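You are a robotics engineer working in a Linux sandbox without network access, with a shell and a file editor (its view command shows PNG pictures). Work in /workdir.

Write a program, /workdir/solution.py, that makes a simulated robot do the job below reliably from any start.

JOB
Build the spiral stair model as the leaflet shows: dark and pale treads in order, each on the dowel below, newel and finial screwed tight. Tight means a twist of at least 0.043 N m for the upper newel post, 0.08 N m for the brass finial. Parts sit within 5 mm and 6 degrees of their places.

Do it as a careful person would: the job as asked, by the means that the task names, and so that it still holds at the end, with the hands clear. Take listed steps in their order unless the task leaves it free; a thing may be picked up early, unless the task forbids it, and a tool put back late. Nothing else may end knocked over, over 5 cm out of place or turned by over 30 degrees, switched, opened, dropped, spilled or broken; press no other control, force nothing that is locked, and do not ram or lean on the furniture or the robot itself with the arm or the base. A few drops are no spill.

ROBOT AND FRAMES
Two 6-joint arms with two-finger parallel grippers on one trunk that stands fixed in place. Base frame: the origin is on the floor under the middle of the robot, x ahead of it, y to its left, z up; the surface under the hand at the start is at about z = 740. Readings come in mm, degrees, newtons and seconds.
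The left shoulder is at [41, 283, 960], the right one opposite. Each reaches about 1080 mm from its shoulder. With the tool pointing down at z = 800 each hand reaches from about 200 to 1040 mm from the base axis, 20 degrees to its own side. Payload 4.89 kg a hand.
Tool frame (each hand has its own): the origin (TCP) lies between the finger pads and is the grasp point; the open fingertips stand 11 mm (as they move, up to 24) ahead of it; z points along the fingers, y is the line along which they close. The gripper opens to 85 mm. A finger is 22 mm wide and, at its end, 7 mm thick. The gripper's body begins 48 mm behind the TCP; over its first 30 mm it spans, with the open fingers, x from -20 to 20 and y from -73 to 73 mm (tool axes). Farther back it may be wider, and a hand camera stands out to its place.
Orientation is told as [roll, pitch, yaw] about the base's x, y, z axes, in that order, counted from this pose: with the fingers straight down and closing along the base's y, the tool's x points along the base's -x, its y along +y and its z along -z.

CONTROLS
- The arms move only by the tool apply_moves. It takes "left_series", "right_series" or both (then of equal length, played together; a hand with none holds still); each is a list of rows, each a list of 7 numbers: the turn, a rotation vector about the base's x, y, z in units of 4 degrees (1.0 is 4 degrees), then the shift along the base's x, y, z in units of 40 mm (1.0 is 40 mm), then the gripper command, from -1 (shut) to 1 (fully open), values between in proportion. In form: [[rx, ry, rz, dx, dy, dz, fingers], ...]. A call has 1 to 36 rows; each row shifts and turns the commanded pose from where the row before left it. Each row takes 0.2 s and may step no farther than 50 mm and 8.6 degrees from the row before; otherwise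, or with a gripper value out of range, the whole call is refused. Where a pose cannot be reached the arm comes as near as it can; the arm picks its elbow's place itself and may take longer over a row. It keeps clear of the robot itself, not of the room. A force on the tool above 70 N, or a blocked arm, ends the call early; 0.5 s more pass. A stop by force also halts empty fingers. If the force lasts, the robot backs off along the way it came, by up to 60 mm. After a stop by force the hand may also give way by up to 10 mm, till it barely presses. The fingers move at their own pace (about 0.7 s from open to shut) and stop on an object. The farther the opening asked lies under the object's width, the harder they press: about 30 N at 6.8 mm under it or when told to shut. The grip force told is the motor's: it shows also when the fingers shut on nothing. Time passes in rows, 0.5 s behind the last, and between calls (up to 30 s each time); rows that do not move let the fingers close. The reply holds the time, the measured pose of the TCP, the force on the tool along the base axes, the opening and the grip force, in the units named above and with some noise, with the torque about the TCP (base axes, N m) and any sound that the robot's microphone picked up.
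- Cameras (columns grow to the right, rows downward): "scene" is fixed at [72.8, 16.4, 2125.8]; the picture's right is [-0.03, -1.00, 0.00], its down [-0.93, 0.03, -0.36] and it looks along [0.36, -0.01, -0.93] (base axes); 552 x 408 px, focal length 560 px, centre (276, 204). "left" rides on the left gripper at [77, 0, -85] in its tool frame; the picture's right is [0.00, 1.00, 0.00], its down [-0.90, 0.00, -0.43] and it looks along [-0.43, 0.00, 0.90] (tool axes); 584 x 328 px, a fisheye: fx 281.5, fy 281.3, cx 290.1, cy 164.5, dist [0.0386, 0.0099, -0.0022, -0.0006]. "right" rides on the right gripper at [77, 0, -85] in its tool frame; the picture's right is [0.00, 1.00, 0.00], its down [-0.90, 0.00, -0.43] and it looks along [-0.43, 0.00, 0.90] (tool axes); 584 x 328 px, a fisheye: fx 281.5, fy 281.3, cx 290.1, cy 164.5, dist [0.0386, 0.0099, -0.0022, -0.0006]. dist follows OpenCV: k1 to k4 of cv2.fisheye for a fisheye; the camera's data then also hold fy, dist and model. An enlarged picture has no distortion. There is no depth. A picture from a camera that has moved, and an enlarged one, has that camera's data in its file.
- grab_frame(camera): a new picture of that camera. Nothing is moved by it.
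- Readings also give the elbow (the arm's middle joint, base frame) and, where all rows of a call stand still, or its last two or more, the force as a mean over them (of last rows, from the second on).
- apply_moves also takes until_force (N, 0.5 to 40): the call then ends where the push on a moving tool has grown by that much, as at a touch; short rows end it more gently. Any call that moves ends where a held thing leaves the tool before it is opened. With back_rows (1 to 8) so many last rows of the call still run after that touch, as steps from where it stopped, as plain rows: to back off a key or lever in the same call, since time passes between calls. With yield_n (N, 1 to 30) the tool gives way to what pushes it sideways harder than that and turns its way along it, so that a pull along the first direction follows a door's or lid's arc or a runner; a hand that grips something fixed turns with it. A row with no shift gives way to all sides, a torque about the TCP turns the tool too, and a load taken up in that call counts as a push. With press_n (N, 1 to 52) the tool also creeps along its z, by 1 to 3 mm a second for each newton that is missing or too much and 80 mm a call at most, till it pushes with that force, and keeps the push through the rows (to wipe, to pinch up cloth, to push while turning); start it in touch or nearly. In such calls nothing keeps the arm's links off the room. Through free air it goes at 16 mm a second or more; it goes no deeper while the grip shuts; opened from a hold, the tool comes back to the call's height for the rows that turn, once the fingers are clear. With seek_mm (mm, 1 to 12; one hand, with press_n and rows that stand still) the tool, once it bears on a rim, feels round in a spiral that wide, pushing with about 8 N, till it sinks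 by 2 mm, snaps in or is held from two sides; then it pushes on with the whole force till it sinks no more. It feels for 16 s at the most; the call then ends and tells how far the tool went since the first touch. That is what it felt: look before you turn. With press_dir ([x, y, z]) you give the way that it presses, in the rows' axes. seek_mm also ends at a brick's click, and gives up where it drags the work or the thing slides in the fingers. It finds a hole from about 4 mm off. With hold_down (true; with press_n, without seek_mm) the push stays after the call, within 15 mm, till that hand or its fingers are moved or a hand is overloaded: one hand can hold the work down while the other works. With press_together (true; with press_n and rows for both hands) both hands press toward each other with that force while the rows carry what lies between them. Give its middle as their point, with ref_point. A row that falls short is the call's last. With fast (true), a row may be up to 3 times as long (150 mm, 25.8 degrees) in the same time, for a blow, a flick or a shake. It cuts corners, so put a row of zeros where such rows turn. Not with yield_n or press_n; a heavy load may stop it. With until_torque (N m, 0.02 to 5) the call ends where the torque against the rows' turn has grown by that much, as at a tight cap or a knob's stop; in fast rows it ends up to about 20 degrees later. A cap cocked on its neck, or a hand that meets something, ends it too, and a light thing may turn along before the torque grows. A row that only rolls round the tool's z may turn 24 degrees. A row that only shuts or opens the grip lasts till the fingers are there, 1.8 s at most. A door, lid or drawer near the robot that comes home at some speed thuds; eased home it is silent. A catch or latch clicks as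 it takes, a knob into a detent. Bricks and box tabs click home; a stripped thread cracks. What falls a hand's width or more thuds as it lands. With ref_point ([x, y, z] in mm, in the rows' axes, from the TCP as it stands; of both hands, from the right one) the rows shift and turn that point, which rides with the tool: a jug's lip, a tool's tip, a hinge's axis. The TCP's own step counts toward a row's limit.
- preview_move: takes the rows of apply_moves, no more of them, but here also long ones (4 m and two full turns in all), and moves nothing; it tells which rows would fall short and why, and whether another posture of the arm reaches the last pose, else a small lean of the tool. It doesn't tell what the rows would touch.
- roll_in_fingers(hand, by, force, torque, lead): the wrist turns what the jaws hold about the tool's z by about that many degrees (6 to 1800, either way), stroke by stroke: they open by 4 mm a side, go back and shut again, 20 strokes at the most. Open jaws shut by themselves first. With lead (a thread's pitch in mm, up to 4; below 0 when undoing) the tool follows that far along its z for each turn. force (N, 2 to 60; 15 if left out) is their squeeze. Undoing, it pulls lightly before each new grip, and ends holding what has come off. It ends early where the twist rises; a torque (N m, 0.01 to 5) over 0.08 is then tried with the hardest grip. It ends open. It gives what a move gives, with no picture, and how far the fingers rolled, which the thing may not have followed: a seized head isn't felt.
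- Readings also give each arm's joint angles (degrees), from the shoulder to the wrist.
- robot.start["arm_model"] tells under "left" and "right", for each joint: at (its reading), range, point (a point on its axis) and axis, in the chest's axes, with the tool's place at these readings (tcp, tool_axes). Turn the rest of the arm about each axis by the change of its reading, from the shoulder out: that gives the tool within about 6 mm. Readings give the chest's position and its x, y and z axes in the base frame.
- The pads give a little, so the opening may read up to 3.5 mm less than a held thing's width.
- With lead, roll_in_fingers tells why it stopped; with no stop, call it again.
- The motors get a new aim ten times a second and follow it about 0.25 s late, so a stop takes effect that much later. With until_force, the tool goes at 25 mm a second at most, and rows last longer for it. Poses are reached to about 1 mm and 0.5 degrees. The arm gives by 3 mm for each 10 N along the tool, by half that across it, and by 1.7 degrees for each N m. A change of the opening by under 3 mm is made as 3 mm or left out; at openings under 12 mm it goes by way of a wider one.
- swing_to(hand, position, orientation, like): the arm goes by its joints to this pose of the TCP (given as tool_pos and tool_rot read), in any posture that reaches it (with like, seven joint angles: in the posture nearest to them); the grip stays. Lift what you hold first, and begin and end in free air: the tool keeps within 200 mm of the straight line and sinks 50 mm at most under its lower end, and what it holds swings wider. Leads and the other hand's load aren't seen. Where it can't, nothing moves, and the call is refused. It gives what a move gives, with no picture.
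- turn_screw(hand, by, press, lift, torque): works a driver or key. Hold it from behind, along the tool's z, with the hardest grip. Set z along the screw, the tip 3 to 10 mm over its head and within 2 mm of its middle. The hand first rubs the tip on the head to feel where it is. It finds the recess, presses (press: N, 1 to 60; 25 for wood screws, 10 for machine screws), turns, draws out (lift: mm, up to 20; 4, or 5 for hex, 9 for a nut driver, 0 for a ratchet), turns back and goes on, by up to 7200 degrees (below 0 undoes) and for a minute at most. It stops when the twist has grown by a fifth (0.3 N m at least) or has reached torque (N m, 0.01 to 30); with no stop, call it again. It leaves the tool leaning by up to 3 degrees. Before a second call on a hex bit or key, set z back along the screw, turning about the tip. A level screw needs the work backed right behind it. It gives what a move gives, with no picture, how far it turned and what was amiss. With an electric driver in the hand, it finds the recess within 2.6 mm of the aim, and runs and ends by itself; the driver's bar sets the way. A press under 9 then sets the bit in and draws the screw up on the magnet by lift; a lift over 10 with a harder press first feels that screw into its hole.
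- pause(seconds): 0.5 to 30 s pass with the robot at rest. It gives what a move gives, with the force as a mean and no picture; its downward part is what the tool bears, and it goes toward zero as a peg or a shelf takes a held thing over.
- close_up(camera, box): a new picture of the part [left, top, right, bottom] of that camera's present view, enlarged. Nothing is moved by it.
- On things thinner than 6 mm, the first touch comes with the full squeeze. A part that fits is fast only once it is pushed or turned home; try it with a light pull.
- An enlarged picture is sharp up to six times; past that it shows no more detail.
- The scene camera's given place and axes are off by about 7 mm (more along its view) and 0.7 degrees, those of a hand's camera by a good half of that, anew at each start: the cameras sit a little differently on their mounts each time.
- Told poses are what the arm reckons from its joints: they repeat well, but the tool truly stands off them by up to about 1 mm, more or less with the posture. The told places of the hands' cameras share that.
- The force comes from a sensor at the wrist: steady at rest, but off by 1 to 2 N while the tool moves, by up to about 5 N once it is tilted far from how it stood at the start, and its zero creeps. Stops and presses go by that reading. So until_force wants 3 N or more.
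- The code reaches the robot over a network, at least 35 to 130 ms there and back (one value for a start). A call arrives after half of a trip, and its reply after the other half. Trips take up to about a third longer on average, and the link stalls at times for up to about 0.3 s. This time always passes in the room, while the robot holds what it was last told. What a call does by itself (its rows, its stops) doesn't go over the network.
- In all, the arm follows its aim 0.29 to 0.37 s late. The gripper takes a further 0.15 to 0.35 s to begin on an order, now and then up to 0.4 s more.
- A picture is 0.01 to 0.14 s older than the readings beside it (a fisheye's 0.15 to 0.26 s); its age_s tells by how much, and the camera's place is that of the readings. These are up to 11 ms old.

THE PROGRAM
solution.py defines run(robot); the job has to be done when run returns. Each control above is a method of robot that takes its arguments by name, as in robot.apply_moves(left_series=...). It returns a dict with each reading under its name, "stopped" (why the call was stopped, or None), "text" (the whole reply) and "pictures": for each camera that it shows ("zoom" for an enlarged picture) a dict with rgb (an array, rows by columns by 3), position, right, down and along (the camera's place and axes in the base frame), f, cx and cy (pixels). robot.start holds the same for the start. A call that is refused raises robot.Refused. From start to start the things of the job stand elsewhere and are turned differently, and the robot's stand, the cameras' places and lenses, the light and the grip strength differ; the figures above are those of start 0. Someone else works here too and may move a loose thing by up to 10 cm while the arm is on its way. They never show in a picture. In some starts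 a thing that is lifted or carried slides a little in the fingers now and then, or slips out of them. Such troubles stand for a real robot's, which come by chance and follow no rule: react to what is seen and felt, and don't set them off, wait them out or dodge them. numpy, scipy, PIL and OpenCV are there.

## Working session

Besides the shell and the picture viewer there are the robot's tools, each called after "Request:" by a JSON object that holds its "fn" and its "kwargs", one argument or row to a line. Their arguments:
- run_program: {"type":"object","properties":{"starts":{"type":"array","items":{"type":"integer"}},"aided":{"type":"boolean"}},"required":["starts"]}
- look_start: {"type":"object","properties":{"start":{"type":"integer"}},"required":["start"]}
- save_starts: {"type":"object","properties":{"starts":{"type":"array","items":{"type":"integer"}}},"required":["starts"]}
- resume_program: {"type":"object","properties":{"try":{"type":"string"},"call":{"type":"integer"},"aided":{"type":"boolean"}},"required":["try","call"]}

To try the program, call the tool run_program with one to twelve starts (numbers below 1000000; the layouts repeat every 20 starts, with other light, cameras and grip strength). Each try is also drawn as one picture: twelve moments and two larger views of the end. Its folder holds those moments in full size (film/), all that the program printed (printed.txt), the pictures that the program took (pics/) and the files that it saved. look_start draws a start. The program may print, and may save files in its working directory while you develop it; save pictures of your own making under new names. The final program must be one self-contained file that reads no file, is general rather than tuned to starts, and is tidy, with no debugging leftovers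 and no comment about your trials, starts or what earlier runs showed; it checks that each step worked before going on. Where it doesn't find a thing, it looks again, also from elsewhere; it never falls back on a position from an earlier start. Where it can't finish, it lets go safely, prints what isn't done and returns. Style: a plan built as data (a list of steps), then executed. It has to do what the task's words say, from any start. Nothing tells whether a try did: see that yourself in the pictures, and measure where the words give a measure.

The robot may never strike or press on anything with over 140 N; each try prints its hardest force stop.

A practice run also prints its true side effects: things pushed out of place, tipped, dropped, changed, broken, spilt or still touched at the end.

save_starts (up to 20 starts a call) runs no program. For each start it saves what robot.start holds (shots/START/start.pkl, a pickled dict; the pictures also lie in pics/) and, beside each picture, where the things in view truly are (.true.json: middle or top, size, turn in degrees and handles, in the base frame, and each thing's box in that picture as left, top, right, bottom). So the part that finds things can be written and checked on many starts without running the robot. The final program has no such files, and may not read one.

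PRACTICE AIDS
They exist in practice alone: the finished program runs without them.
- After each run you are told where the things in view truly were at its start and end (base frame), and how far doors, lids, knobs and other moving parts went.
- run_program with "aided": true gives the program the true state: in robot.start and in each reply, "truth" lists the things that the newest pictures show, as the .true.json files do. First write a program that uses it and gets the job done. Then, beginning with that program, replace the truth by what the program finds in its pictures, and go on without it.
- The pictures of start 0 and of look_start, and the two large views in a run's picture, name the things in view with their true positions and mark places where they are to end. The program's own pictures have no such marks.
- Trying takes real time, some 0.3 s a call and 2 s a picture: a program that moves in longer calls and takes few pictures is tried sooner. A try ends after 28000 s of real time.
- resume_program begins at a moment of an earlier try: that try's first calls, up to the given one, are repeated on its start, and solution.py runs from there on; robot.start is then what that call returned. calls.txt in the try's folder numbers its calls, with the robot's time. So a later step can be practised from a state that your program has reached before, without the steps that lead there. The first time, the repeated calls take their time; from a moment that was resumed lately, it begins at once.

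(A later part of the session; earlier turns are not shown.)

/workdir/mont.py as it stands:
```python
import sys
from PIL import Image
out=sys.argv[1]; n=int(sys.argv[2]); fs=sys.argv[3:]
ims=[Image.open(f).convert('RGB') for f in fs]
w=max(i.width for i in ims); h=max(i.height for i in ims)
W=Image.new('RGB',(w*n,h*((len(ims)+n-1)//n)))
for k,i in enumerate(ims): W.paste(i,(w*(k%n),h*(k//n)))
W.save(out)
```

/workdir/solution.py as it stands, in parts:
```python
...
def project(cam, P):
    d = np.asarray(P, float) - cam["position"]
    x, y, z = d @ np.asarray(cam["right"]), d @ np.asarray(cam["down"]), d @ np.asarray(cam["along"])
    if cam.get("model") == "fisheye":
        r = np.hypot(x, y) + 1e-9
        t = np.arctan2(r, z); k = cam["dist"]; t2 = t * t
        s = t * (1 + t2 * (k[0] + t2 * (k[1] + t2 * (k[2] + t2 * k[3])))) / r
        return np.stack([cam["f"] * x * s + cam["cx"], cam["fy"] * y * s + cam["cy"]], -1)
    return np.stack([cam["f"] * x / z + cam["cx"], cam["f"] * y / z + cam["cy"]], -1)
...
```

```bash
cd /workdir; cat > dev/p1_geom.py <<'E'
import cv2
import numpy as np
from scipy.optimize import least_squares, linear_sum_assignment
from scipy.spatial.transform import Rotation


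# ---------------------------------------------------------------- frames

def unit(v):
    v = np.asarray(v, float)
    return v / (np.linalg.norm(v, axis=-1, keepdims=True) + 1e-12)


def wrap(angle):
    return (angle + 180.0) % 360.0 - 180.0


def turn(axis, angle):
    return Rotation.from_euler(axis, angle, degrees=True).as_matrix()


def frame(position=(0, 0, 0), axes=None):
    pose = np.eye(4)
    pose[:3, 3] = position
    if axes is not None:
        pose[:3, :3] = axes
    return pose


def level(position, yaw):
    return frame(position, turn("z", yaw))


def nudge(six):
    """A small motion: shift in mm, then rotation vector in degrees."""
    return frame(six[:3], Rotation.from_rotvec(six[3:6], degrees=True).as_matrix())


def shifted(pose, by):
    return frame(by) @ pose


def raised(pose, by):
    return shifted(pose, (0, 0, by))


def at_height(pose, z):
    return raised(pose, z - pose[2, 3])


def carry(pose, points):
    return np.asarray(points, float) @ pose[:3, :3].T + pose[:3, 3]


def yaw_of(pose):
    return float(np.degrees(np.arctan2(pose[1, 0], pose[0, 0])))


def tilt_of(pose):
    return float(np.degrees(np.arccos(np.clip(pose[2, 2], -1, 1))))


def polar(radius, angle, z=0.0):
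    a = np.radians(angle)
    return np.stack(np.broadcast_arrays(radius * np.cos(a), radius * np.sin(a), z), -1)


inv = np.linalg.inv
DOWN = np.diag([-1.0, 1.0, -1.0])


def tool(position, yaw, lean=0.0):
    """Tool pose with the fingers down; a positive lean lifts the camera's side."""
    return frame(position, turn("z", yaw) @ turn("y", lean) @ DOWN)


# ---------------------------------------------------------------- pictures

class View:
    """A picture and the camera that took it; mount corrects the camera's told place."""

    def __init__(self, data, mount=None):
        self.rgb = np.asarray(data["rgb"], np.float32)[..., :3]
        axes = np.array([data["right"], data["down"], data["along"]], float).T
        self.told = frame(data["position"], Rotation.from_matrix(axes).as_matrix())
        self.pose = self.told if mount is None else self.told @ mount
        self.focal = np.array([data["f"], data.get("fy", data["f"])], float)
        self.centre = np.array([data["cx"], data["cy"]], float)
        self.fisheye = np.array(data["dist"], float) if data.get("model") == "fisheye" else None
        self.size = np.array(self.rgb.shape[1::-1])
        self.smooth = cv2.GaussianBlur(self.rgb, (0, 0), 0.8)
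        if self.fisheye is None:
            self.centre -= 0.5

    def bend(self, angle):
        return np.polyval(np.r_[self.fisheye[::-1], 1.0], angle * angle)

    def project(self, points, pose=None):
        p = carry(inv(self.pose if pose is None else pose), points)
        if self.fisheye is None:
            return p[..., :2] / np.maximum(p[..., 2:], 1e-3) * self.focal + self.centre
        radius = np.linalg.norm(p[..., :2], axis=-1, keepdims=True) + 1e-9
        angle = np.minimum(np.arctan2(radius, p[..., 2:]), 1.5)
        return p[..., :2] / radius * angle * self.bend(angle) * self.focal + self.centre

    def rays(self, pixels):
        xy = (np.asarray(pixels, float) - self.centre) / self.focal
        if self.fisheye is None:
            z = np.ones_like(xy[..., :1])
        else:
            angle = bent = np.linalg.norm(xy, axis=-1, keepdims=True) + 1e-9
            for _ in range(8):
                angle = bent / self.bend(angle)
            xy, z = xy / bent * np.sin(angle), np.cos(angle)
        return unit(np.concatenate([xy, z], -1) @ self.pose[:3, :3].T)

    def on_plane(self, pixels, z):
        rays, eye = self.rays(pixels), self.pose[:3, 3]
        return eye + rays * (z - eye[2]) / rays[..., 2:]

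    def inside(self, pixels, margin=2):
        return np.all((pixels >= margin) & (pixels <= self.size - 1 - margin), axis=-1)

    def sample(self, pixels, image=None):
        flat = np.asarray(pixels, np.float32).reshape(len(pixels), -1, 2)
        image = self.smooth if image is None else image
        out = cv2.remap(image, flat, None, cv2.INTER_LINEAR, borderMode=cv2.BORDER_REPLICATE)
        return out.reshape(np.shape(pixels)[:-1] + image.shape[2:])

    def scale(self, point):
        """Pixels for a millimetre at that point."""
        return self.focal[0] / np.linalg.norm(np.asarray(point) - self.pose[:3, 3])


# ---------------------------------------------------------------- the kit

TABLE = 740.0
THICK = 16.0
STEP_ANGLE = 24.0
DOWEL_RADIUS = 42.0
HOLE = polar(DOWEL_RADIUS, -STEP_ANGLE / 2)
DOWEL = polar(DOWEL_RADIUS, STEP_ANGLE / 2)
TREAD = np.r_[polar(92.0, np.linspace(-13, 13, 5)), polar(16.0, np.arange(90, 271, 22.5))]
LANDING = np.r_[[[115, -16, 0], [115, 38, 0], [12, 38, 0]], polar(16.0, np.arange(112.5, 271, 22.5))]


def along_polygon(corners, spacing):
    """Points on the sides of an anticlockwise polygon, with their directions."""
    points, directions = [], []
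    for a, b in zip(corners, np.roll(corners, -1, axis=0)):
        count = max(1, int(round(np.linalg.norm(b - a) / spacing)))
        for share in (np.arange(count) + 0.5) / count:
            points.append(a + share * (b - a))
            directions.append(unit(b - a))
    return np.array(points), np.array(directions)


def along_circle(centre, radius, count, hole=False):
    angles = np.arange(count) * 360.0 / count
    return np.asarray(centre) + polar(radius, angles), polar(1.0, angles + (-90 if hole else 90))


def edges_of(*loops):
    """The rims of a top face at z = 0; the face lies to the left of each direction."""
    return tuple(np.concatenate(part) for part in zip(*loops))


BORE_RIMS = along_circle((0, 0, 0), 6.23, 32, True), along_circle(HOLE, 3.0, 16, True)
TREAD_EDGES = edges_of(along_polygon(TREAD, 2.0), *BORE_RIMS)
LANDING_EDGES = edges_of(along_polygon(LANDING, 2.0), *BORE_RIMS)


# ---------------------------------------------------------------- fitting a model to the edges in a picture

def match_edges(view, points, directions, outward, reach):
    """Look across each model edge, up to reach mm, for where the face's colour ends."""
    pixels = view.project(points)
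    tangent = unit(view.project(points + 0.1 * directions) - pixels)
    normal = tangent[:, ::-1] * [1, -1]
    across = np.sum((view.project(points + 0.1 * outward) - pixels) * normal, axis=1)
    normal *= np.sign(across)[:, None]
    span = int(np.clip(reach * view.scale(points.mean(0)), 3, 40)) + 3
    offsets = np.arange(-span, span + 0.1, 0.5)
    line = pixels[:, None] + offsets[:, None] * normal[:, None]
    colour = np.mean([view.sample(line + k * tangent[:, None]) for k in (-3, -1.5, 0, 1.5, 3)], axis=0)
    face = colour[:, :4].mean(axis=1, keepdims=True)
    away = np.linalg.norm(colour - face, axis=2) / (np.linalg.norm(face, axis=2) + 20)
    rise = away[:, 4:] - away[:, :-4]
    before = np.maximum.accumulate(np.pad(away, ((0, 0), (6, 0)))[:, :-10], axis=1)
    score = rise / (1 + (before / 0.12) ** 2)
    rows = np.arange(len(points))
    best = np.clip(score.argmax(axis=1), 1, rise.shape[1] - 2)
    for _ in range(4):
        best = np.clip(best + (rise[rows, best + 1] > rise[rows, best]), 1, rise.shape[1] - 2)
    a, b, c = (rise[rows, best + k] for k in (-1, 0, 1))
    offset = offsets[best + 2] + 0.5 * np.clip(0.5 * (a - c) / np.minimum(a - 2 * b + c, -1e-9), -1, 1)
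    seen = view.inside(line[:, 0]) & view.inside(line[:, -1])
    good = seen & (b > 0.025) & (best > 1) & (best < rise.shape[1] - 2)
    return pixels + offset[:, None] * normal, normal, good, seen


def fit_model(views, edges, pose, slack, reaches=(3.0, 1.5, 0.7, 0.5)):
    """Refine a part's pose. slack: how far it may move (mm, mm, mm, degrees x 3) in its own axes.

    Returns the pose and the share of the model's visible edges that the pictures confirm.
    """
    points, directions = edges
    outward = np.cross(directions, [0, 0, 1.0])
    start, six, share = pose, np.zeros(6), 0.0
    for reach in reaches:
        found, seen_count = [], 0
        for view in views:
            axes = pose[:3, :3].T
            at, normal, good, seen = match_edges(view, carry(pose, points), directions @ axes, outward @ axes, reach)
            found.append((view, points[good], at[good], normal[good], view.scale(pose[:3, 3])))
            seen_count += seen.sum()

        def misses(x):
            moved = start @ nudge(x)
            return np.concatenate([np.sum((v.project(carry(moved, p)) - at) * n, axis=1) / s
                                   for v, p, at, n, s in found])

        if sum(len(f[1]) for f in found) < 12:
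            return start, 0.0
        grain = max(0.15 * reach, 0.35 / found[0][4])
        six = least_squares(lambda x: np.r_[misses(x), grain * x / slack], six, loss="cauchy", f_scale=grain,
                            x_scale=np.minimum(slack, 1.0), max_nfev=25).x
        pose = start @ nudge(six)
        share = np.sum(np.abs(misses(six)) < max(0.2, 0.9 / found[0][4])) / max(seen_count, 0.5 * len(points))
    return pose, float(share)
E
cat > dev/ld.py <<'E'
import json,pickle,numpy as np,sys,glob,cv2
from PIL import Image
sys.path.insert(0,'/workdir/dev')
def load(f):
    f=f.replace('.png','').replace('.json','')
    c=json.load(open(f+'.json'))
    c={k:(np.array(v) if isinstance(v,list) else v) for k,v in c.items()}
    c['rgb']=np.array(Image.open(f+'.png').convert('RGB'))
    return c
def truth(s):
    T={}
    for c in ('scene','left','right'):
        for t in json.load(open(f'/workdir/shots/{s%20}/pics/000_{c}.true.json'))['things']: T[(t['name'],tuple(t['centre']))]=t
    return list(T.values())
def overlay(view,pts,col=(255,0,255),im=None,k=1):
    if im is None: im=cv2.resize(view.rgb.astype(np.uint8),None,fx=k,fy=k,interpolation=cv2.INTER_CUBIC)
    for u in (view.project(pts)+.5)*k-.5:
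        if np.all(np.abs(u)<5000): cv2.circle(im,(int(round(u[0]*16)),int(round(u[1]*16))),16,col,-1,cv2.LINE_AA,4)
    return im
def sheet(ims,n,out='/workdir/pics/a.png',size=None):
    if size: ims=[cv2.resize(i,(size,int(size*i.shape[0]/i.shape[1])),interpolation=cv2.INTER_AREA) for i in ims]
    w=max(i.shape[1] for i in ims); h=max(i.shape[0] for i in ims)
    W=Image.new('RGB',(w*n,h*((len(ims)+n-1)//n)))
    for k,i in enumerate(ims): W.paste(Image.fromarray(np.uint8(i)),(w*(k%n),h*(k//n)))
    W.save(out)
E
cat > dev/p2_hand.py <<'E'


# ---------------------------------------------------------------- arms

class Trouble(Exception):
    """A step did not go as it should."""


CAMERA_AT = np.array([77.0, 0.0, -85.0])
CAMERA_LOOKS = unit([-0.4305, 0.0, 0.9026])
REAL_JOINTS = [0, 1, 3, 4, 5, 6]


class Arm:
    """The joint chain of one arm, in the posture with the elbow up and the wrist outward."""

    def __init__(self, model, chest):
        self.rest = np.array(model["at"], float)[REAL_JOINTS]
        self.limits = np.array(model["range"], float)[REAL_JOINTS]
        self.points = np.array(model["point"], float)[REAL_JOINTS] + chest
        self.axes = unit(np.array(model["axis"], float)[REAL_JOINTS])
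        self.tool = frame(np.array(model["tcp"]) + chest, Rotation.from_matrix(np.array(model["tool_axes"]).T).as_matrix())

    def forward(self, joints):
        """The tool's pose, and a point and the direction of each joint's axis."""
        turns = Rotation.from_rotvec(self.axes * (joints - self.rest)[:, None], degrees=True).as_matrix()
        pose, points, axes = np.eye(4), [], []
        for point, axis, r in zip(self.points, self.axes, turns):
            points.append(carry(pose, point))
            axes.append(pose[:3, :3] @ axis)
            pose = pose @ frame(point - r @ point, r)
        return pose @ self.tool, np.array(points), np.array(axes)

    def solve(self, goal, seed=None):
        """Joint angles for a tool pose, or None. The last joint's limit is left to the caller."""
        joints = np.array(self.rest if seed is None else seed, float)
        for _ in range(30):
            pose, points, axes = self.forward(joints)
            error = np.r_[goal[:3, 3] - pose[:3, 3], 200 * Rotation.from_matrix(goal[:3, :3] @ pose[:3, :3].T).as_rotvec()]
            if np.linalg.norm(error) < 0.3:
                joints[5] = wrap(joints[5])
                within = (joints > self.limits[:, 0] + 3) & (joints < self.limits[:, 1] - 3)
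                return joints if within[:5].all() and joints[2] > 12 else None
            jacobian = np.r_[np.cross(axes, pose[:3, 3] - points).T, 200 * axes.T]
            step = np.degrees(np.linalg.solve(jacobian.T @ jacobian + 100 * np.eye(6), jacobian.T @ error))
            step[:5] *= min(1.0, 20 / (np.abs(step[:5]).max() + 1e-9))
            joints += step
            joints[2] = max(joints[2], 4.0)
        return None

    def reaches(self, goal, margin=1.5):
        joints = self.solve(goal)
        return joints is not None and abs(joints[5]) < self.limits[5, 1] - margin


class Hand:
    """One arm with its gripper and camera."""

    def __init__(self, robot, side):
        self.robot, self.side = robot, side
        self.sign = 1.0 if side == "left" else -1.0
        self.arm = Arm(robot.start["arm_model"][side], np.array(robot.start["chest position"], float))
        self.lens = robot.start["pictures"][side]
        self.mount = np.eye(4)
        self.opening = 85.0
        self.note(robot.start)
        self.aim = self.pose
        self.camera = inv(self.pose) @ View(self.lens).told

    def note(self, reply):
        def read(name):
            return np.array(reply[f"{self.side}_{name}"], float)
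        self.reply = reply
        self.pose = frame(read("tool_pos"), turn("xyz", read("tool_rot")) @ DOWN)
        self.force, self.torque = read("contact_force"), read("ft_torque")
        self.gap, self.squeeze = float(read("finger_gap")), float(read("finger_force"))
        self.joints = read("joint angles")[REAL_JOINTS]
        return reply

    def play(self, poses, **options):
        """Send the tool through the poses, one a row. Returns why it stopped early, or None."""
        for first in range(0, len(poses), 36):
            rows = []
            for pose in poses[first:first + 36]:
                spin = Rotation.from_matrix(pose[:3, :3] @ self.aim[:3, :3].T).as_rotvec(degrees=True)
                shift = pose[:3, 3] - self.aim[:3, 3]
                rows.append([float(x) for x in (*spin / 4, *shift / 40, self.opening / 42.5 - 1)])
                self.aim = pose
            stopped = self.note(self.robot.apply_moves(**{f"{self.side}_series": rows}, **options))["stopped"]
            if stopped:
                self.aim = self.pose
                return stopped
        return None

    def line(self, start, goal, step=40.0):
        """Poses along a straight line; the tool turns the way round that the last joint allows."""
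        spin = Rotation.from_matrix(goal[:3, :3] @ start[:3, :3].T).as_rotvec(degrees=True)
        roll = 0.0
        if np.linalg.norm(spin) > 10:
            a, b = self.arm.solve(start), self.arm.solve(goal)
            if a is not None and b is not None:
                roll = -self.sign * (b[5] - a[5])
        rest = Rotation.from_matrix(goal[:3, :3] @ turn("z", -roll) @ start[:3, :3].T).as_rotvec(degrees=True)
        shift = goal[:3, 3] - start[:3, 3]
        turning = np.linalg.norm(rest + roll * start[:3, 2]) + 0.1 * np.linalg.norm(rest)
        count = int(np.ceil(max(np.linalg.norm(shift) / step, turning / 7.8, 1)))
        return [frame(start[:3, 3] + s * shift,
                      Rotation.from_rotvec(s * rest, degrees=True).as_matrix() @ start[:3, :3] @ turn("z", s * roll))
                for s in np.arange(1, count + 1) / count]

    def move(self, *goals, step=40.0, settle=3, **options):
        poses = [self.aim]
        for goal in goals:
            poses += self.line(poses[-1], goal, step)
        return self.play(poses[1:] + [poses[-1]] * settle, **options)

    def jaws(self, opening):
        self.opening = float(np.clip(opening, 0, 85))
        self.play([self.aim] * 3)

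    def picture(self):
        reply = self.note(self.robot.grab_frame(camera=self.side))
        return View(reply["pictures"][self.side], self.mount)

    def zoom(self, points, margin=1.1):
        """An enlarged picture that holds these points."""
        eye = carry(inv(self.pose @ self.camera @ self.mount), points)
        flat = eye[:, :2] / np.maximum(eye[:, 2:], 1.0)
        middle, half = (flat.max(0) + flat.min(0)) / 2, margin * (flat.max(0) - flat.min(0)).max() / 2
        wide = View(self.lens)
        corners = middle + half * np.array([[-1, 0], [1, 0], [0, -1], [0, 1]])
        pixels = wide.project(np.c_[corners, np.ones(4)], np.eye(4))
        box = np.clip(np.r_[pixels.min(0), pixels.max(0)], 0, np.tile(wide.size, 2))
        reply = self.robot.close_up(camera=self.side, box=[int(round(x)) for x in box])
        return View(reply["pictures"]["zoom"], self.mount)


def looking_at(point, distance, yaw, lean=0.0):
    """The tool pose that has the point in the middle of the hand's picture."""
    pose = tool((0, 0, 0), yaw, lean)
    return shifted(pose, np.asarray(point) - carry(pose, CAMERA_AT + distance * CAMERA_LOOKS))
E
cat > dev/x1.py <<'E'
def run(robot):
    L=Hand(robot,"left"); R=Hand(robot,"right")
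    R.move(tool([450,-480,1050],0))
    def st(tag): print(tag, np.round(L.pose[:3,3]-L.aim[:3,3],2), np.round(Rotation.from_matrix(L.pose[:3,:3]@L.aim[:3,:3].T).as_rotvec(degrees=True),2), L.gap, L.squeeze, L.force, L.joints[5], L.reply["stopped"])
    part=level([558,168,756],21)@frame([-38,0,0])
    mid=carry(part,[38,0,0])
    for yaw,lean,d in ((-159,0,260),(-70,0,260),(20,0,260),(110,0,260),(20,25,260),(20,-20,260)):
        L.move(looking_at(mid,d,yaw,lean)); st("look")
        L.zoom(carry(part,TREAD))
    grasp=part@tool([58,0,8],180)
    L.opening=56
    L.move(raised(grasp,120),raised(grasp,45)); st("pre")
    v=L.zoom(carry(part,TREAD))
    part,share=fit_model([v],TREAD_EDGES,part,np.array([9,9,3,.3,.3,9]),(5,4,3,1.5,.7,.5))
    print(part[:3,3],yaw_of(part),share)
    grasp=level([*part[:2,3],756],yaw_of(part))@tool([58,0,10],180)
    L.move(raised(grasp,45),grasp,step=15); st("down")
    L.zoom(carry(part,TREAD))
    L.jaws(0); st("shut")
    L.zoom(carry(part,TREAD))
    hold=inv(L.pose)@part
    L.move(raised(grasp,-8),until_force=4,settle=0); st("touch"); print(L.pose[2,3]); print(L.reply["text"])
    L.move(raised(grasp,160)); st("lift")
    L.zoom(carry(L.pose@hold,TREAD))
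    goal=level([652,4,915],182)@inv(hold)
    L.move(goal@frame([-100,0,0])); st("newel")
    L.picture()
    L.zoom(np.array([[652-15,4-15,875],[652+15,4+15,875]]))
    L.zoom(carry(L.pose@hold,TREAD))
    for k in range(3):
        L.move(shifted(L.aim,[0.2,0.2,0.2])); st("small")
    L.move(raised(grasp,160),raised(grasp,20)); L.move(grasp,step=10); L.jaws(56); st("open")
    L.move(raised(grasp,100))
    L.jaws(0); st("empty"); L.move(shifted(raised(grasp,40),[-60,60,0])); L.move(raised(L.aim,-50),until_force=4,settle=0); st("tips"); print(L.pose[2,3])
    L.move(raised(L.aim,100))
E
cat dev/p1_geom.py dev/p2_hand.py dev/x1.py > solution.py
```

```text
(no output)
```

Request:
{"fn": "run_program", "kwargs": {
  "starts": [0]
}}

```text
start 0: the program crashed; ended at 45 s after 24 calls; force stops 0; side effects: stair tread is still touched; picture: runs/005_start0/film.png
truly, at the start (base frame, mm): stair model plinth middle [652.0, 4.0, 810.0], turned -88.0 degrees; dark stair tread middle [584.0, 314.0, 751.0], turned 118.0 degrees; pale stair tread middle [476.0, -60.0, 751.0], turned 68.0 degrees; pale stair tread middle [702.0, -232.0, 751.0], turned 172.0 degrees; pale stair tread middle [427.0, 89.0, 751.0], turned 103.0 degrees; dark stair tread middle [607.0, -360.0, 751.0], turned -90.0 degrees; pale stair tread middle [699.0, 358.0, 751.0], turned 130.0 degrees; pale stair tread middle [726.0, -328.0, 751.0], turned 38.0 degrees; pale stair tread middle [918.0, -62.0, 751.0], turned -115.0 degrees; dark stair tread middle [597.0, -227.0, 751.0], turned -101.0 degrees; pale stair tread middle [880.0, -247.0, 751.0], turned 132.0 degrees; pale stair tread middle [558.0, 168.0, 751.0], turned 21.0 degrees; pale stair tread middle [426.0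, -213.0, 751.0], turned -42.0 degrees; stair landing middle [815.0, 114.0, 769.0], turned -91.0 degrees; brass collar middle [710.0, -143.0, 746.0], turned -166.0 degrees; upper newel post middle [820.0, -150.0, 807.0], turned -90.0 degrees
truly, at the end (base frame, mm): stair model plinth middle [652.0, 4.0, 810.0], turned -88.0 degrees; dark stair tread middle [584.0, 314.0, 751.0], turned 118.0 degrees; pale stair tread middle [476.0, -60.0, 751.0], turned 68.0 degrees; pale stair tread middle [702.0, -232.0, 751.0], turned 172.0 degrees; pale stair tread middle [427.0, 89.0, 751.0], turned 103.0 degrees; dark stair tread middle [607.0, -360.0, 751.0], turned -90.0 degrees; pale stair tread middle [699.0, 358.0, 751.0], turned 130.0 degrees; pale stair tread middle [726.0, -328.0, 751.0], turned 38.0 degrees; pale stair tread middle [918.0, -62.0, 751.0], turned -115.0 degrees; dark stair tread middle [597.0, -227.0, 751.0], turned -101.0 degrees; pale stair tread middle [880.0, -247.0, 751.0], turned 132.0 degrees; pale stair tread middle [714.0, 5.0, 908.0], turned -175.0 degrees; pale stair tread middle [426.0, -213.0, 751.0], turned -42.0 degrees; stair landing middle [815.0, 114.0, 769.0], turned -91.0 degrees; brass collar middle [710.0, -143.0, 746.0], turned -166.0 degrees; upper newel post middle [820.0, -150.0, 807.0], turned -90.0 degrees
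 -0.03] 85.1 0.1 [-0.9 -0.9  0. ] 24.0 None
look [0.85 2.23 0.6 ] [ 0.05  0.13 -0.07] 85.1 0.0 [0.9 1.2 0.9] 43.1 None
pre [1.83 2.23 1.3 ] [ 0.04 -0.09 -0.1 ] 56.2 0.0 [-0.4  0.5  0.8] -147.6 None
[521.91531986 157.60348455 758.56004434] 20.617573444297914 1.0
down [1.6  2.37 1.  ] [ 0.04 -0.09 -0.22] 56.2 0.1 [-0.1 -0.2  0.9] -148.3 None
shut [1.6  2.27 1.1 ] [ 0.04 -0.09 -0.22] 39.6 29.1 [-0.2 -0.5  1.2] -148.3 None
touch [0. 0. 0.] [0. 0. 0.] 39.6 29.6 [-0.3 -0.8  1.5] -148.3 stopped in row 1 (left hand): the force on the tool changed by as much as was asked; the commanded pose now lies on the row's line, as far along as the tool got
767.1
time: 37.7
left_tool_pos: [577.8, 180.3, 767.1]
left_tool_rot: [0.0, 0.2, -159.6]
left_contact_force: [-0.3, -0.8, 1.5]
left_ft_torque: [0.05, -0.1, 0.01]
left_finger_gap: 39.6
left_finger_force: 29.6
left_joint angles: [11.3, 31.2, 0.0, 112.2, 143.5, 90.1, -148.3]
left_elbow: [275.0, 370.0, 1324.1]
right_tool_pos: [449.7, -479.4, 1050.0]
right_tool_rot: [0.0, 0.0, -0.2]
right_contact_force: [-0.3, 0.0, 0.0]
right_ft_torque: [0.01, -0.04, 0.01]
right_finger_gap: 85.1
right_finger_force: 0.0
right_joint angles: [-28.6, -15.5, 0.0, 116.9, 101.3, 90.0, -28.3]
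right_elbow: [-35.9, -360.1, 1370.0]
left joints allow a turn about the tool's z of: [20.0, -320.0]
chest position: [-0.1, 0.0, 960.1]
chest axes: [[1.0, 0.0, 0.0], [0.0, 1.0, 0.0], [0.0, 0.0, 1.0]]
stopped in row 1 (left hand): the force on the tool changed by as much as was asked; the commanded pose now lies on the row's line, as far along as the tool got
lift [-0.   -0.33  0.2 ] [-0.04  0.09  0.28] 39.6 29.9 [ 0.   0.4 -0.2] -147.6 None
newel [-0.36 -0.54  0.12] [ 0.08 -0.11  0.12] 39.6 29.9 [-0.8  0.3 -0.2] 25.2 None
Traceback (most recent call last):
  File "solution.py", line 398, in run
    L.picture()
    ~~~~~~~~~^^
  File "solution.py", line 352, in picture
    reply = self.note(self.robot.grab_frame(camera=self.side))
  File "solution.py", line 304, in note
    self.pose = frame(read("tool_pos"), turn("xyz", read("tool_rot")) @ DOWN)
                      ~~~~^^^^^^^^^^^^
  File "solution.py", line 302, in read
    return np.array(reply[f"{self.side}_{name}"], float)
                    ~~~~~^^^^^^^^^^^^^^^^^^^^^^^
KeyError: 'left_tool_pos'
```

```bash
cd /workdir; head -8 runs/005_start0/printed.txt; cat runs/005_start0/calls.txt | tr '\n' ';' | cut -c1-900; python3 mont.py pics/a.png 4 $(ls runs/005_start0/pics/*zoom.png | tail -4) ; ls runs/005_start0/pics/*.png | xargs -n1 basename | tr '\n' ' '
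```

```text
look [-0.21 -0.12  0.13] [0.19 0.07 0.2 ] 85.1 0.1 [-0.1  0.2  0.4] -147.7 None
look [ 0.15 -0.02 -0.07] [-0.06 -0.13  0.  ] 85.1 0.1 [-0.4 -0.4  0.2] -60.4 None
look [0.82 0.65 0.33] [ 0.16 -0.15 -0.2 ] 85.1 0.1 [0.2 0.4 0. ] 34.8 None
look [ 0.75  1.42 -0.27] [-0.07  0.19 -0.3 ] 85.1 0.0 [0.3 0.8 0.6] 125.4 None
look [0.41 1.59 0.39] [-0.27 -0.31 -0.03] 85.1 0.1 [-0.9 -0.9  0. ] 24.0 None
look [0.85 2.23 0.6 ] [ 0.05  0.13 -0.07] 85.1 0.0 [0.9 1.2 0.9] 43.1 None
pre [1.83 2.23 1.3 ] [ 0.04 -0.09 -0.1 ] 56.2 0.0 [-0.4  0.5  0.8] -147.6 None
[521.91531986 157.60348455 758.56004434] 20.617573444297914 1.0
1 2.2 s apply_moves;2 7.7 s apply_moves;3 7.8 s close_up;4 11.5 s apply_moves;5 11.6 s close_up;6 15.3 s apply_moves;7 15.4 s close_up;8 19.1 s apply_moves;9 19.1 s close_up;10 23.0 s apply_moves;11 23.1 s close_up;12 25.8 s apply_moves;13 25.9 s close_up;14 32.4 s apply_moves;15 32.5 s close_up;16 34.6 s apply_moves;17 34.6 s close_up;18 36.5 s apply_moves;19 36.6 s close_up;20 37.7 s apply_moves;21 39.7 s apply_moves;22 39.8 s close_up;23 45.3 s apply_moves;24 45.4 s grab_frame;
000_left.png 000_right.png 000_scene.png 004_zoom.png 006_zoom.png 009_zoom.png 011_zoom.png 014_zoom.png 016_zoom.png 019_zoom.png 021_zoom.png 023_zoom.png 027_zoom.png 030_left.png 
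```

View /workdir/pics/a.png

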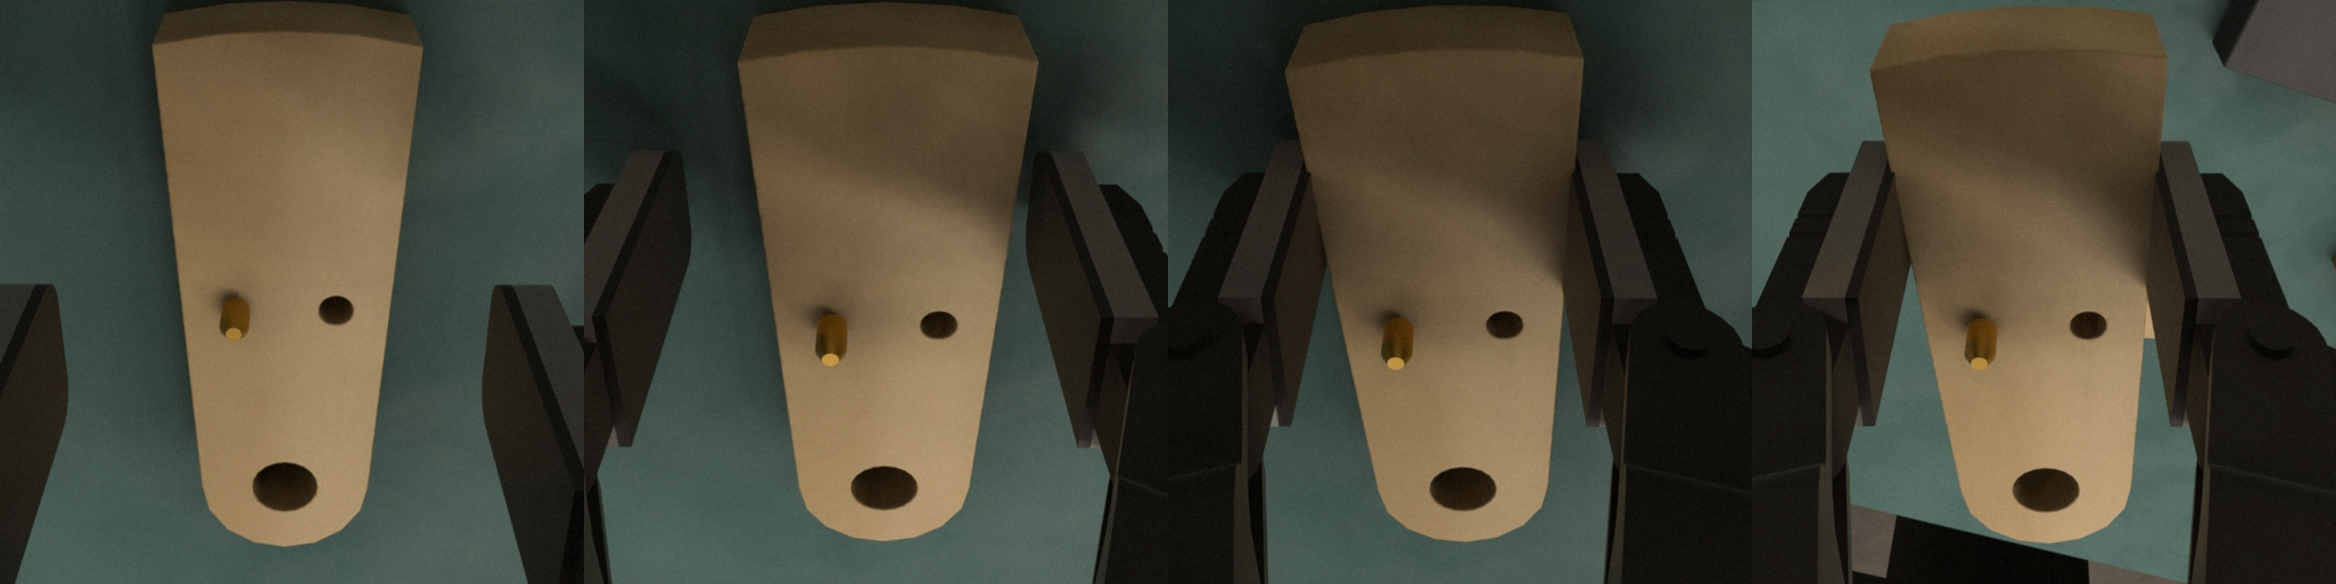

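```bash
cd /workdir; sed -i 's/reply = self.note(self.robot.grab_frame(camera=self.side))/reply = self.robot.grab_frame(camera=self.side)/' dev/p2_hand.py; cat > dev/x1.py <<'E'
def run(robot):
    L=Hand(robot,"left"); R=Hand(robot,"right")
    R.move(tool([450,-480,1050],0))
    def st(tag): print(tag, np.round(L.pose[:3,3]-L.aim[:3,3],1), np.round(Rotation.from_matrix(L.pose[:3,:3]@L.aim[:3,:3].T).as_rotvec(degrees=True),1), L.force, bool(L.reply["stopped"]))
    L.jaws(0)
    L.move(tool([480,280,900],100),settle=0); st("big")
    for k in range(2): L.note(robot.pause(seconds=0.5)); st("pause")
    for k in range(2): L.play([L.aim]); st("zero")
    L.move(tool([400,300,850],-60),settle=0); st("big")
    for k in range(3): L.play([L.aim]); st("zero")
    for k in range(3):
        L.move(shifted(L.aim,[0.2,0.2,0.2]),settle=1); st("small")
    for k in range(2):
        goal=L.aim; L.aim=L.pose; L.move(goal,settle=1); st("fix")
    L.move(raised(L.aim,-60),step=10); st("down")
    L.move(raised(L.aim,-40),until_force=4,settle=0); st("tips"); print(L.pose[2,3])
    L.move(raised(L.aim,-2)); st("press")
    for k in range(3): L.play([L.aim]*2); st("zero")
    L.move(raised(L.aim,1)); st("up")
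    L.move(raised(L.aim,1)); st("up")
    L.move(raised(L.aim,1)); st("up"); print(L.pose[2,3])
    L.move(raised(L.aim,50)); st("up")
    for g in (20,40,56):
        L.jaws(g); L.move(raised(L.aim,-60),until_force=4,settle=0); print(g,L.gap,L.pose[2,3],L.force); L.move(raised(L.aim,20))
    L.move(raised(L.aim,200))
    L.move(tool([400,300,1000],90)); R.move(tool([500,-100,1000],90,-65))
    for g in (85,40,12):
        L.jaws(g); R.zoom(L.pose[:3,3]+np.array([[-130,0,-30],[130,0,230]]))
    L.move(tool([400,300,1000],0))
    for g in (85,40,12):
        L.jaws(g); R.zoom(L.pose[:3,3]+np.array([[-130,0,-30],[130,0,230]]))
E
cat dev/p1_geom.py dev/p2_hand.py dev/x1.py > solution.py
```

```text
(no output)
```

Request:
{"fn": "run_program", "kwargs": {
  "starts": [0]
}}

```text
start 0: the program ran to its end; ended at 84 s after 51 calls; force stops 1, the hardest at 70 N; side effects: none; picture: runs/006_start0/film.png
truly, at the start (base frame, mm): stair model plinth middle [652.0, 4.0, 810.0], turned -88.0 degrees; dark stair tread middle [584.0, 314.0, 751.0], turned 118.0 degrees; pale stair tread middle [476.0, -60.0, 751.0], turned 68.0 degrees; pale stair tread middle [702.0, -232.0, 751.0], turned 172.0 degrees; pale stair tread middle [427.0, 89.0, 751.0], turned 103.0 degrees; dark stair tread middle [607.0, -360.0, 751.0], turned -90.0 degrees; pale stair tread middle [699.0, 358.0, 751.0], turned 130.0 degrees; pale stair tread middle [726.0, -328.0, 751.0], turned 38.0 degrees; pale stair tread middle [918.0, -62.0, 751.0], turned -115.0 degrees; dark stair tread middle [597.0, -227.0, 751.0], turned -101.0 degrees; pale stair tread middle [880.0, -247.0, 751.0], turned 132.0 degrees; pale stair tread middle [558.0, 168.0, 751.0], turned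 21.0 degrees; pale stair tread middle [426.0, -213.0, 751.0], turned -42.0 degrees; stair landing middle [815.0, 114.0, 769.0], turned -91.0 degrees; brass collar middle [710.0, -143.0, 746.0], turned -166.0 degrees; upper newel post middle [820.0, -150.0, 807.0], turned -90.0 degrees
truly, at the end (base frame, mm): stair model plinth middle [652.0, 4.0, 810.0], turned -88.0 degrees; dark stair tread middle [584.0, 314.0, 751.0], turned 118.0 degrees; pale stair tread middle [476.0, -60.0, 751.0], turned 68.0 degrees; pale stair tread middle [702.0, -232.0, 751.0], turned 172.0 degrees; pale stair tread middle [427.0, 89.0, 751.0], turned 103.0 degrees; dark stair tread middle [607.0, -360.0, 751.0], turned -90.0 degrees; pale stair tread middle [699.0, 358.0, 751.0], turned 130.0 degrees; pale stair tread middle [726.0, -328.0, 751.0], turned 38.0 degrees; pale stair tread middle [918.0, -62.0, 751.0], turned -115.0 degrees; dark stair tread middle [597.0, -227.0, 751.0], turned -101.0 degrees; pale stair tread middle [880.0, -247.0, 751.0], turned 132.0 degrees; pale stair tread middle [558.0, 168.0, 751.0], turned 21.0 degrees; pale stair tread middle [426.0, -213.0, 751.0], turned -42.0 degrees; stair landing middle [815.0, 114.0, 769.0], turned -91.0 degrees; brass collar middle [710.0, -143.0, 746.0], turned -166.0 degrees; upper newel post middle [820.0, -150.0, 807.0], turned -90.0 degrees
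big [-0.3 -0.6  1. ] [-0.2 -0.1  0. ] [0.  0.  0.9] False
pause [-0.3 -0.5  1. ] [-0.1 -0.  -0.1] [0.1 0.  1. ] False
pause [-0.3 -0.5  1. ] [-0.1 -0.  -0.1] [0.2 0.  0.9] False
zero [-0.3 -0.5  1. ] [-0.1 -0.  -0.1] [ 0.2 -0.1  0.9] False
zero [-0.3 -0.5  1. ] [-0.1 -0.  -0.1] [0.2 0.1 1. ] False
big [-0.5  0.2  0.3] [-0.  -0.1  0. ] [ 0.8 -0.4  0.6] False
zero [-0.1  0.1  0.2] [ 0.1 -0.1  0.1] [0.4 0.1 0.7] False
zero [-0.1  0.1  0.2] [ 0.1 -0.1  0.1] [0.7 0.4 0.8] False
zero [-0.1  0.1  0.2] [ 0.1 -0.1  0.1] [0.7 0.3 0.7] False
small [-0.3 -0.1  0. ] [ 0.1 -0.1  0.1] [0.7 0.3 0.9] False
small [-0.5 -0.3 -0.2] [ 0.1 -0.1  0.1] [0.5 0.3 0.6] False
small [-0.7 -0.5 -0.4] [ 0.1 -0.1  0.1] [0.7 0.2 0.9] False
fix [0.4 0.4 0.6] [-0.  -0.1  0.1] [1.  0.7 1.2] False
fix [ 0.1  0.6 -0.5] [ 0.  -0.1 -0.4] [1.  0.6 0.2] False
down [-0.1  0.6 -0.1] [ 0.   0.4 -0.4] [ 0.  -0.2  0.4] False
tips [0. 0. 0.] [0. 0. 0.] [ 0.8 -0.1  0.6] True
764.3
press [ 0.2 -0.1  1.9] [ 0.  -0.1  0.1] [-1.1  0.6  7. ] False
zero [ 0.2 -0.1  1.9] [ 0.  -0.1  0.1] [-1.4  0.6  7.1] False
zero [ 0.2 -0.1  1.9] [ 0.  -0.1  0.1] [-1.2  0.7  7.2] False
zero [ 0.2 -0.1  1.9] [ 0.  -0.1  0.1] [-1.2  0.5  7.1] False
up [ 0.2 -0.1  0.9] [ 0.  -0.1  0.1] [-1.3  0.6  7.2] False
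up [ 0.2 -0.1 -0.1] [ 0.  -0.1  0.1] [-0.4  0.4  4.2] False
up [ 0.3 -0.1 -1.1] [ 0.  -0.1  0.1] [0.1 0.3 0.6] False
764.2
up [-0.4 -0.1 -0.9] [ 0.  -0.1  0.1] [-0.1 -0.1  0.2] False
20 20.0 764.4 [0.4 0.  0.9]
40 40.0 762.7 [-0.2 -0.5  2.2]
56 55.9 759.9 [-1.2 -0.6  2.9]
```

```bash
cd /workdir; tail -16 runs/006_start0/calls.txt | tr '\n' ';'; python3 mont.py pics/a.png 3 $(ls runs/006_start0/pics/*zoom.png | tail -6)
```

```text
36 58.5 s apply_moves;37 63.7 s apply_moves;38 68.0 s apply_moves;39 69.8 s apply_moves;40 69.9 s close_up;41 72.2 s apply_moves;42 72.3 s close_up;43 74.2 s apply_moves;44 74.3 s close_up;45 78.0 s apply_moves;46 80.2 s apply_moves;47 80.3 s close_up;48 82.2 s apply_moves;49 82.3 s close_up;50 84.2 s apply_moves;51 84.3 s close_up;
```

View /workdir/pics/a.png

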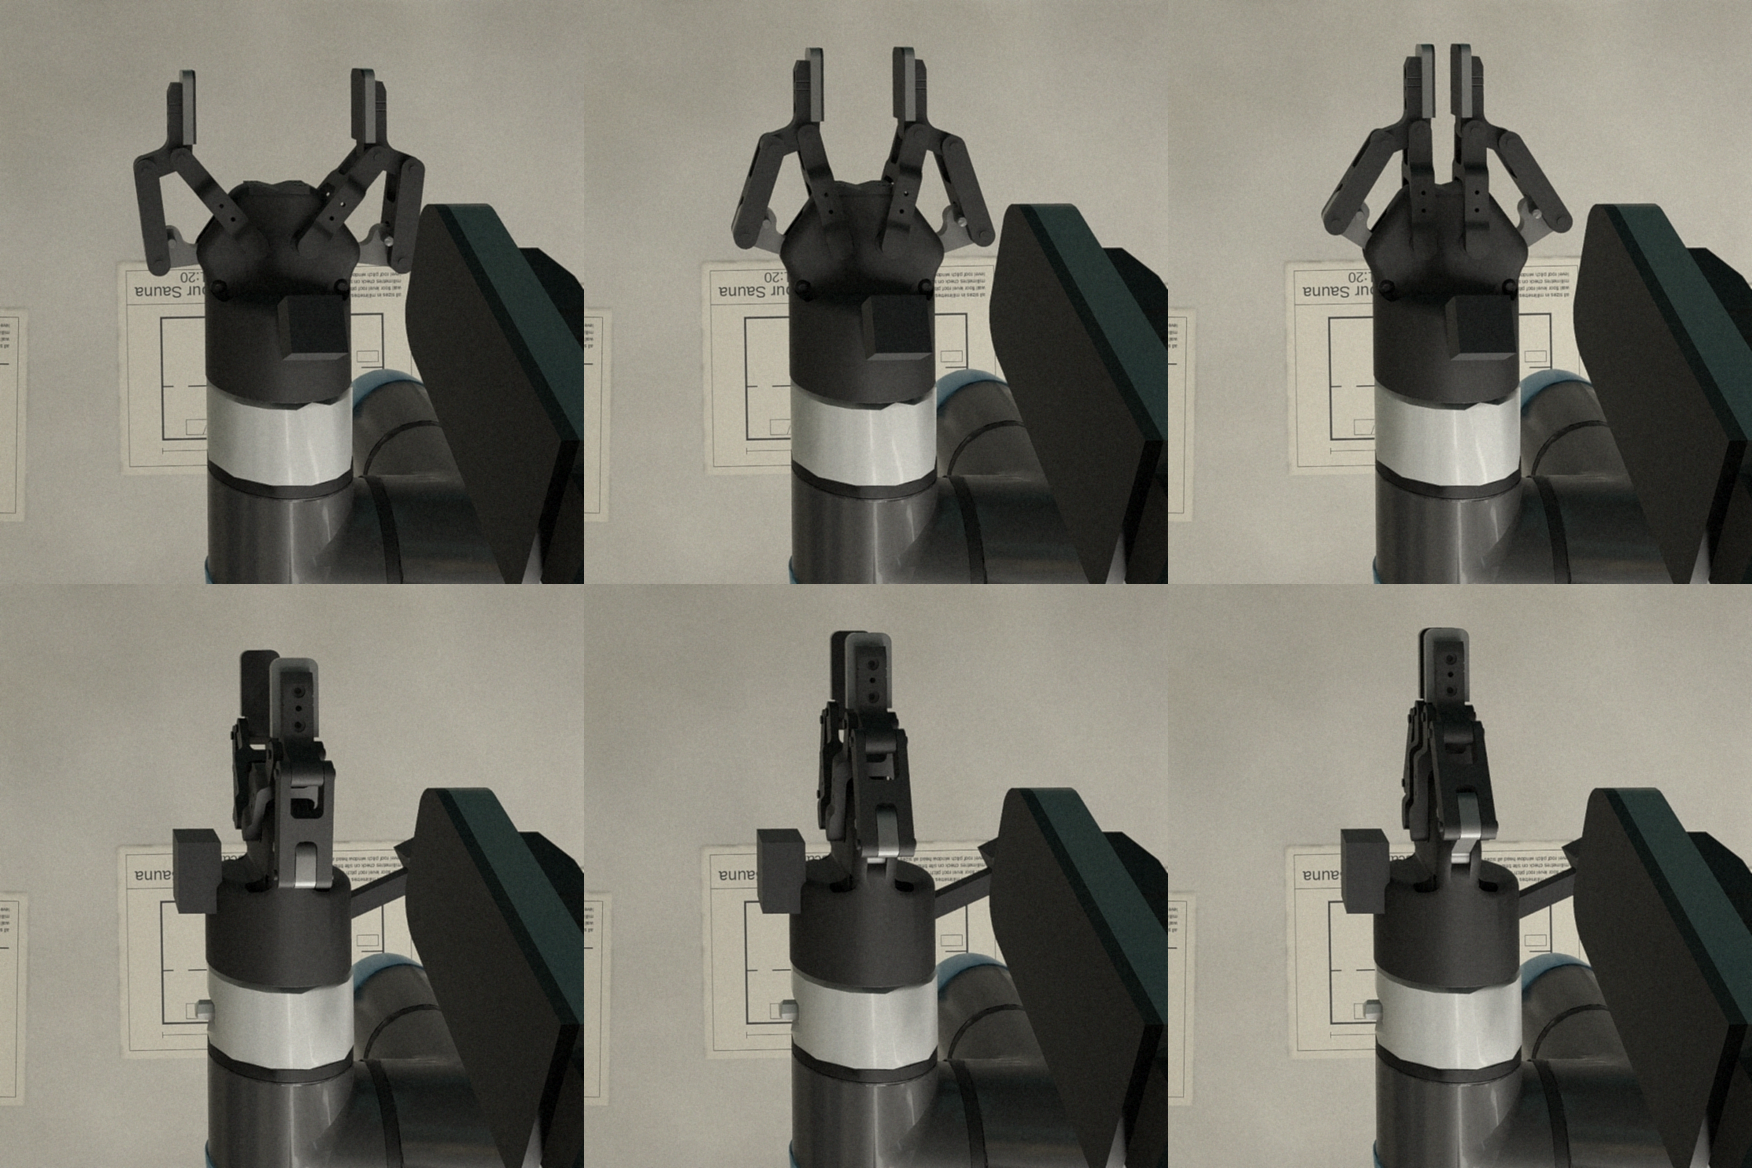

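```bash
cd /workdir; cat > dev/x1.py <<'E'
def run(robot):
    L=Hand(robot,"left"); R=Hand(robot,"right")
    def st(tag,L=L): print(tag, np.round(L.pose[:3,3]-L.aim[:3,3],1), np.round(Rotation.from_matrix(L.pose[:3,:3]@L.aim[:3,:3].T).as_rotvec(degrees=True),1), L.reply["stopped"] or "")
    R.move(tool([450,-480,1050],0)); st("R",R)
    L.opening=40
    A=tool([480,280,900],100); B=tool([600,200,950],-60)
    for k in range(3):
        L.move(A); st("A"); L.move(B); st("B")
    for k in range(3):
        L.move(A); st("A pic"); L.picture(); L.move(B); st("B pic"); L.picture()
    for d in (3,6,12,25):
        L.move(raised(L.aim,d)); st("up%d"%d); L.move(raised(L.aim,-d)); st("down")
    L.move(tool([500,200,1000],90)); st("L"); R.move(tool([500,-100,1040],90,-65)); st("R",R)
    R.opening=85
    for yaw in (90,0,-90,-170):
        L.move(tool([500,200,1000],yaw)); st("L"); R.zoom(L.pose[:3,3]+np.array([[-100,0,-30],[100,0,190]]))
E
cat dev/p1_geom.py dev/p2_hand.py dev/x1.py > solution.py
```

```text
(no output)
```

Request:
{"fn": "run_program", "kwargs": {
  "starts": [0]
}}

```text
start 0: the program ran to its end; ended at 101 s after 37 calls; force stops 0; side effects: none; picture: runs/007_start0/film.png
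truly, at the start (base frame, mm): stair model plinth middle [652.0, 4.0, 810.0], turned -88.0 degrees; dark stair tread middle [584.0, 314.0, 751.0], turned 118.0 degrees; pale stair tread middle [476.0, -60.0, 751.0], turned 68.0 degrees; pale stair tread middle [702.0, -232.0, 751.0], turned 172.0 degrees; pale stair tread middle [427.0, 89.0, 751.0], turned 103.0 degrees; dark stair tread middle [607.0, -360.0, 751.0], turned -90.0 degrees; pale stair tread middle [699.0, 358.0, 751.0], turned 130.0 degrees; pale stair tread middle [726.0, -328.0, 751.0], turned 38.0 degrees; pale stair tread middle [918.0, -62.0, 751.0], turned -115.0 degrees; dark stair tread middle [597.0, -227.0, 751.0], turned -101.0 degrees; pale stair tread middle [880.0, -247.0, 751.0], turned 132.0 degrees; pale stair tread middle [558.0, 168.0, 751.0], turned 21.0 degrees; pale stair tread middle [426.0, -213.0, 751.0], turned -42.0 degrees; stair landing middle [815.0, 114.0, 769.0], turned -91.0 degrees; brass collar middle [710.0, -143.0, 746.0], turned -166.0 degrees; upper newel post middle [820.0, -150.0, 807.0], turned -90.0 degrees
truly, at the end (base frame, mm): stair model plinth middle [652.0, 4.0, 810.0], turned -88.0 degrees; dark stair tread middle [584.0, 314.0, 751.0], turned 118.0 degrees; pale stair tread middle [476.0, -60.0, 751.0], turned 68.0 degrees; pale stair tread middle [702.0, -232.0, 751.0], turned 172.0 degrees; pale stair tread middle [427.0, 89.0, 751.0], turned 103.0 degrees; dark stair tread middle [607.0, -360.0, 751.0], turned -90.0 degrees; pale stair tread middle [699.0, 358.0, 751.0], turned 130.0 degrees; pale stair tread middle [726.0, -328.0, 751.0], turned 38.0 degrees; pale stair tread middle [918.0, -62.0, 751.0], turned -115.0 degrees; dark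 stair tread middle [597.0, -227.0, 751.0], turned -101.0 degrees; pale stair tread middle [880.0, -247.0, 751.0], turned 132.0 degrees; pale stair tread middle [558.0, 168.0, 751.0], turned 21.0 degrees; pale stair tread middle [426.0, -213.0, 751.0], turned -42.0 degrees; stair landing middle [815.0, 114.0, 769.0], turned -91.0 degrees; brass collar middle [710.0, -143.0, 746.0], turned -166.0 degrees; upper newel post middle [820.0, -150.0, 807.0], turned -90.0 degrees
R [-0.2  0.4 -0.1] [-0.  -0.  -0.2] 
A [ 0.  -0.9  0.8] [ 0.   0.  -0.1] 
B [-0.6 -1.2  1. ] [ 0.2  0.1 -0.1] 
A [-0.5 -1.2  0.9] [-0.1 -0.1 -0.3] 
B [-0.2 -0.9  0.9] [-0.1  0.   0.1] 
A [-0.7 -0.7  0.7] [ 0.3  0.2 -0.2] 
B [-1.1 -0.7  0.5] [0.1 0.2 0. ] 
A pic [ 0.1 -1.   0.2] [ 0.1 -0.1 -0. ] 
B pic [-0.8 -0.6  1. ] [ 0.1 -0.  -0.2] 
A pic [-0.4 -0.6  0.9] [-0.2 -0.1 -0.2] 
B pic [-0.5 -0.7  1. ] [ 0.1  0.  -0.1] 
A pic [-0.5 -0.8  0.5] [-0.1 -0.1 -0.4] 
B pic [-1.2 -0.8  0.8] [0. 0. 0.] 
up3 [-1.  -0.9  0.8] [0. 0. 0.] 
down [-0.8 -0.9  1.5] [0. 0. 0.] 
up6 [-1.1 -0.9  0.6] [0. 0. 0.] 
down [-0.9 -0.9  1.3] [0. 0. 0.] 
up12 [-0.9 -1.1  1.3] [0. 0. 0.] 
down [-1.  -0.8  1.3] [0. 0. 0.] 
up25 [-1.2 -0.8  0.6] [0. 0. 0.] 
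down [-1.1 -1.   1.1] [0. 0. 0.] 
L [-0.5 -0.3  1.1] [ 0.1 -0.1 -0.3] 
R [-0.9 -0.3  0. ] [-0.2  0.1 -0.2] 
L [-0.5 -0.4  1.1] [ 0.1 -0.1 -0.3] 
L [-0.6 -0.4  1.2] [-0.2 -0.2 -0.1] 
L [-0.4 -0.6  1.4] [ 0.   0.  -0.2] 
L [-0.3 -0.8  0.9] [ 0.1  0.  -0.2]
```

```bash
cd /workdir; python3 mont.py pics/a.png 4 $(ls runs/007_start0/pics/*zoom.png | tail -4)
```

```text
(no output)
```

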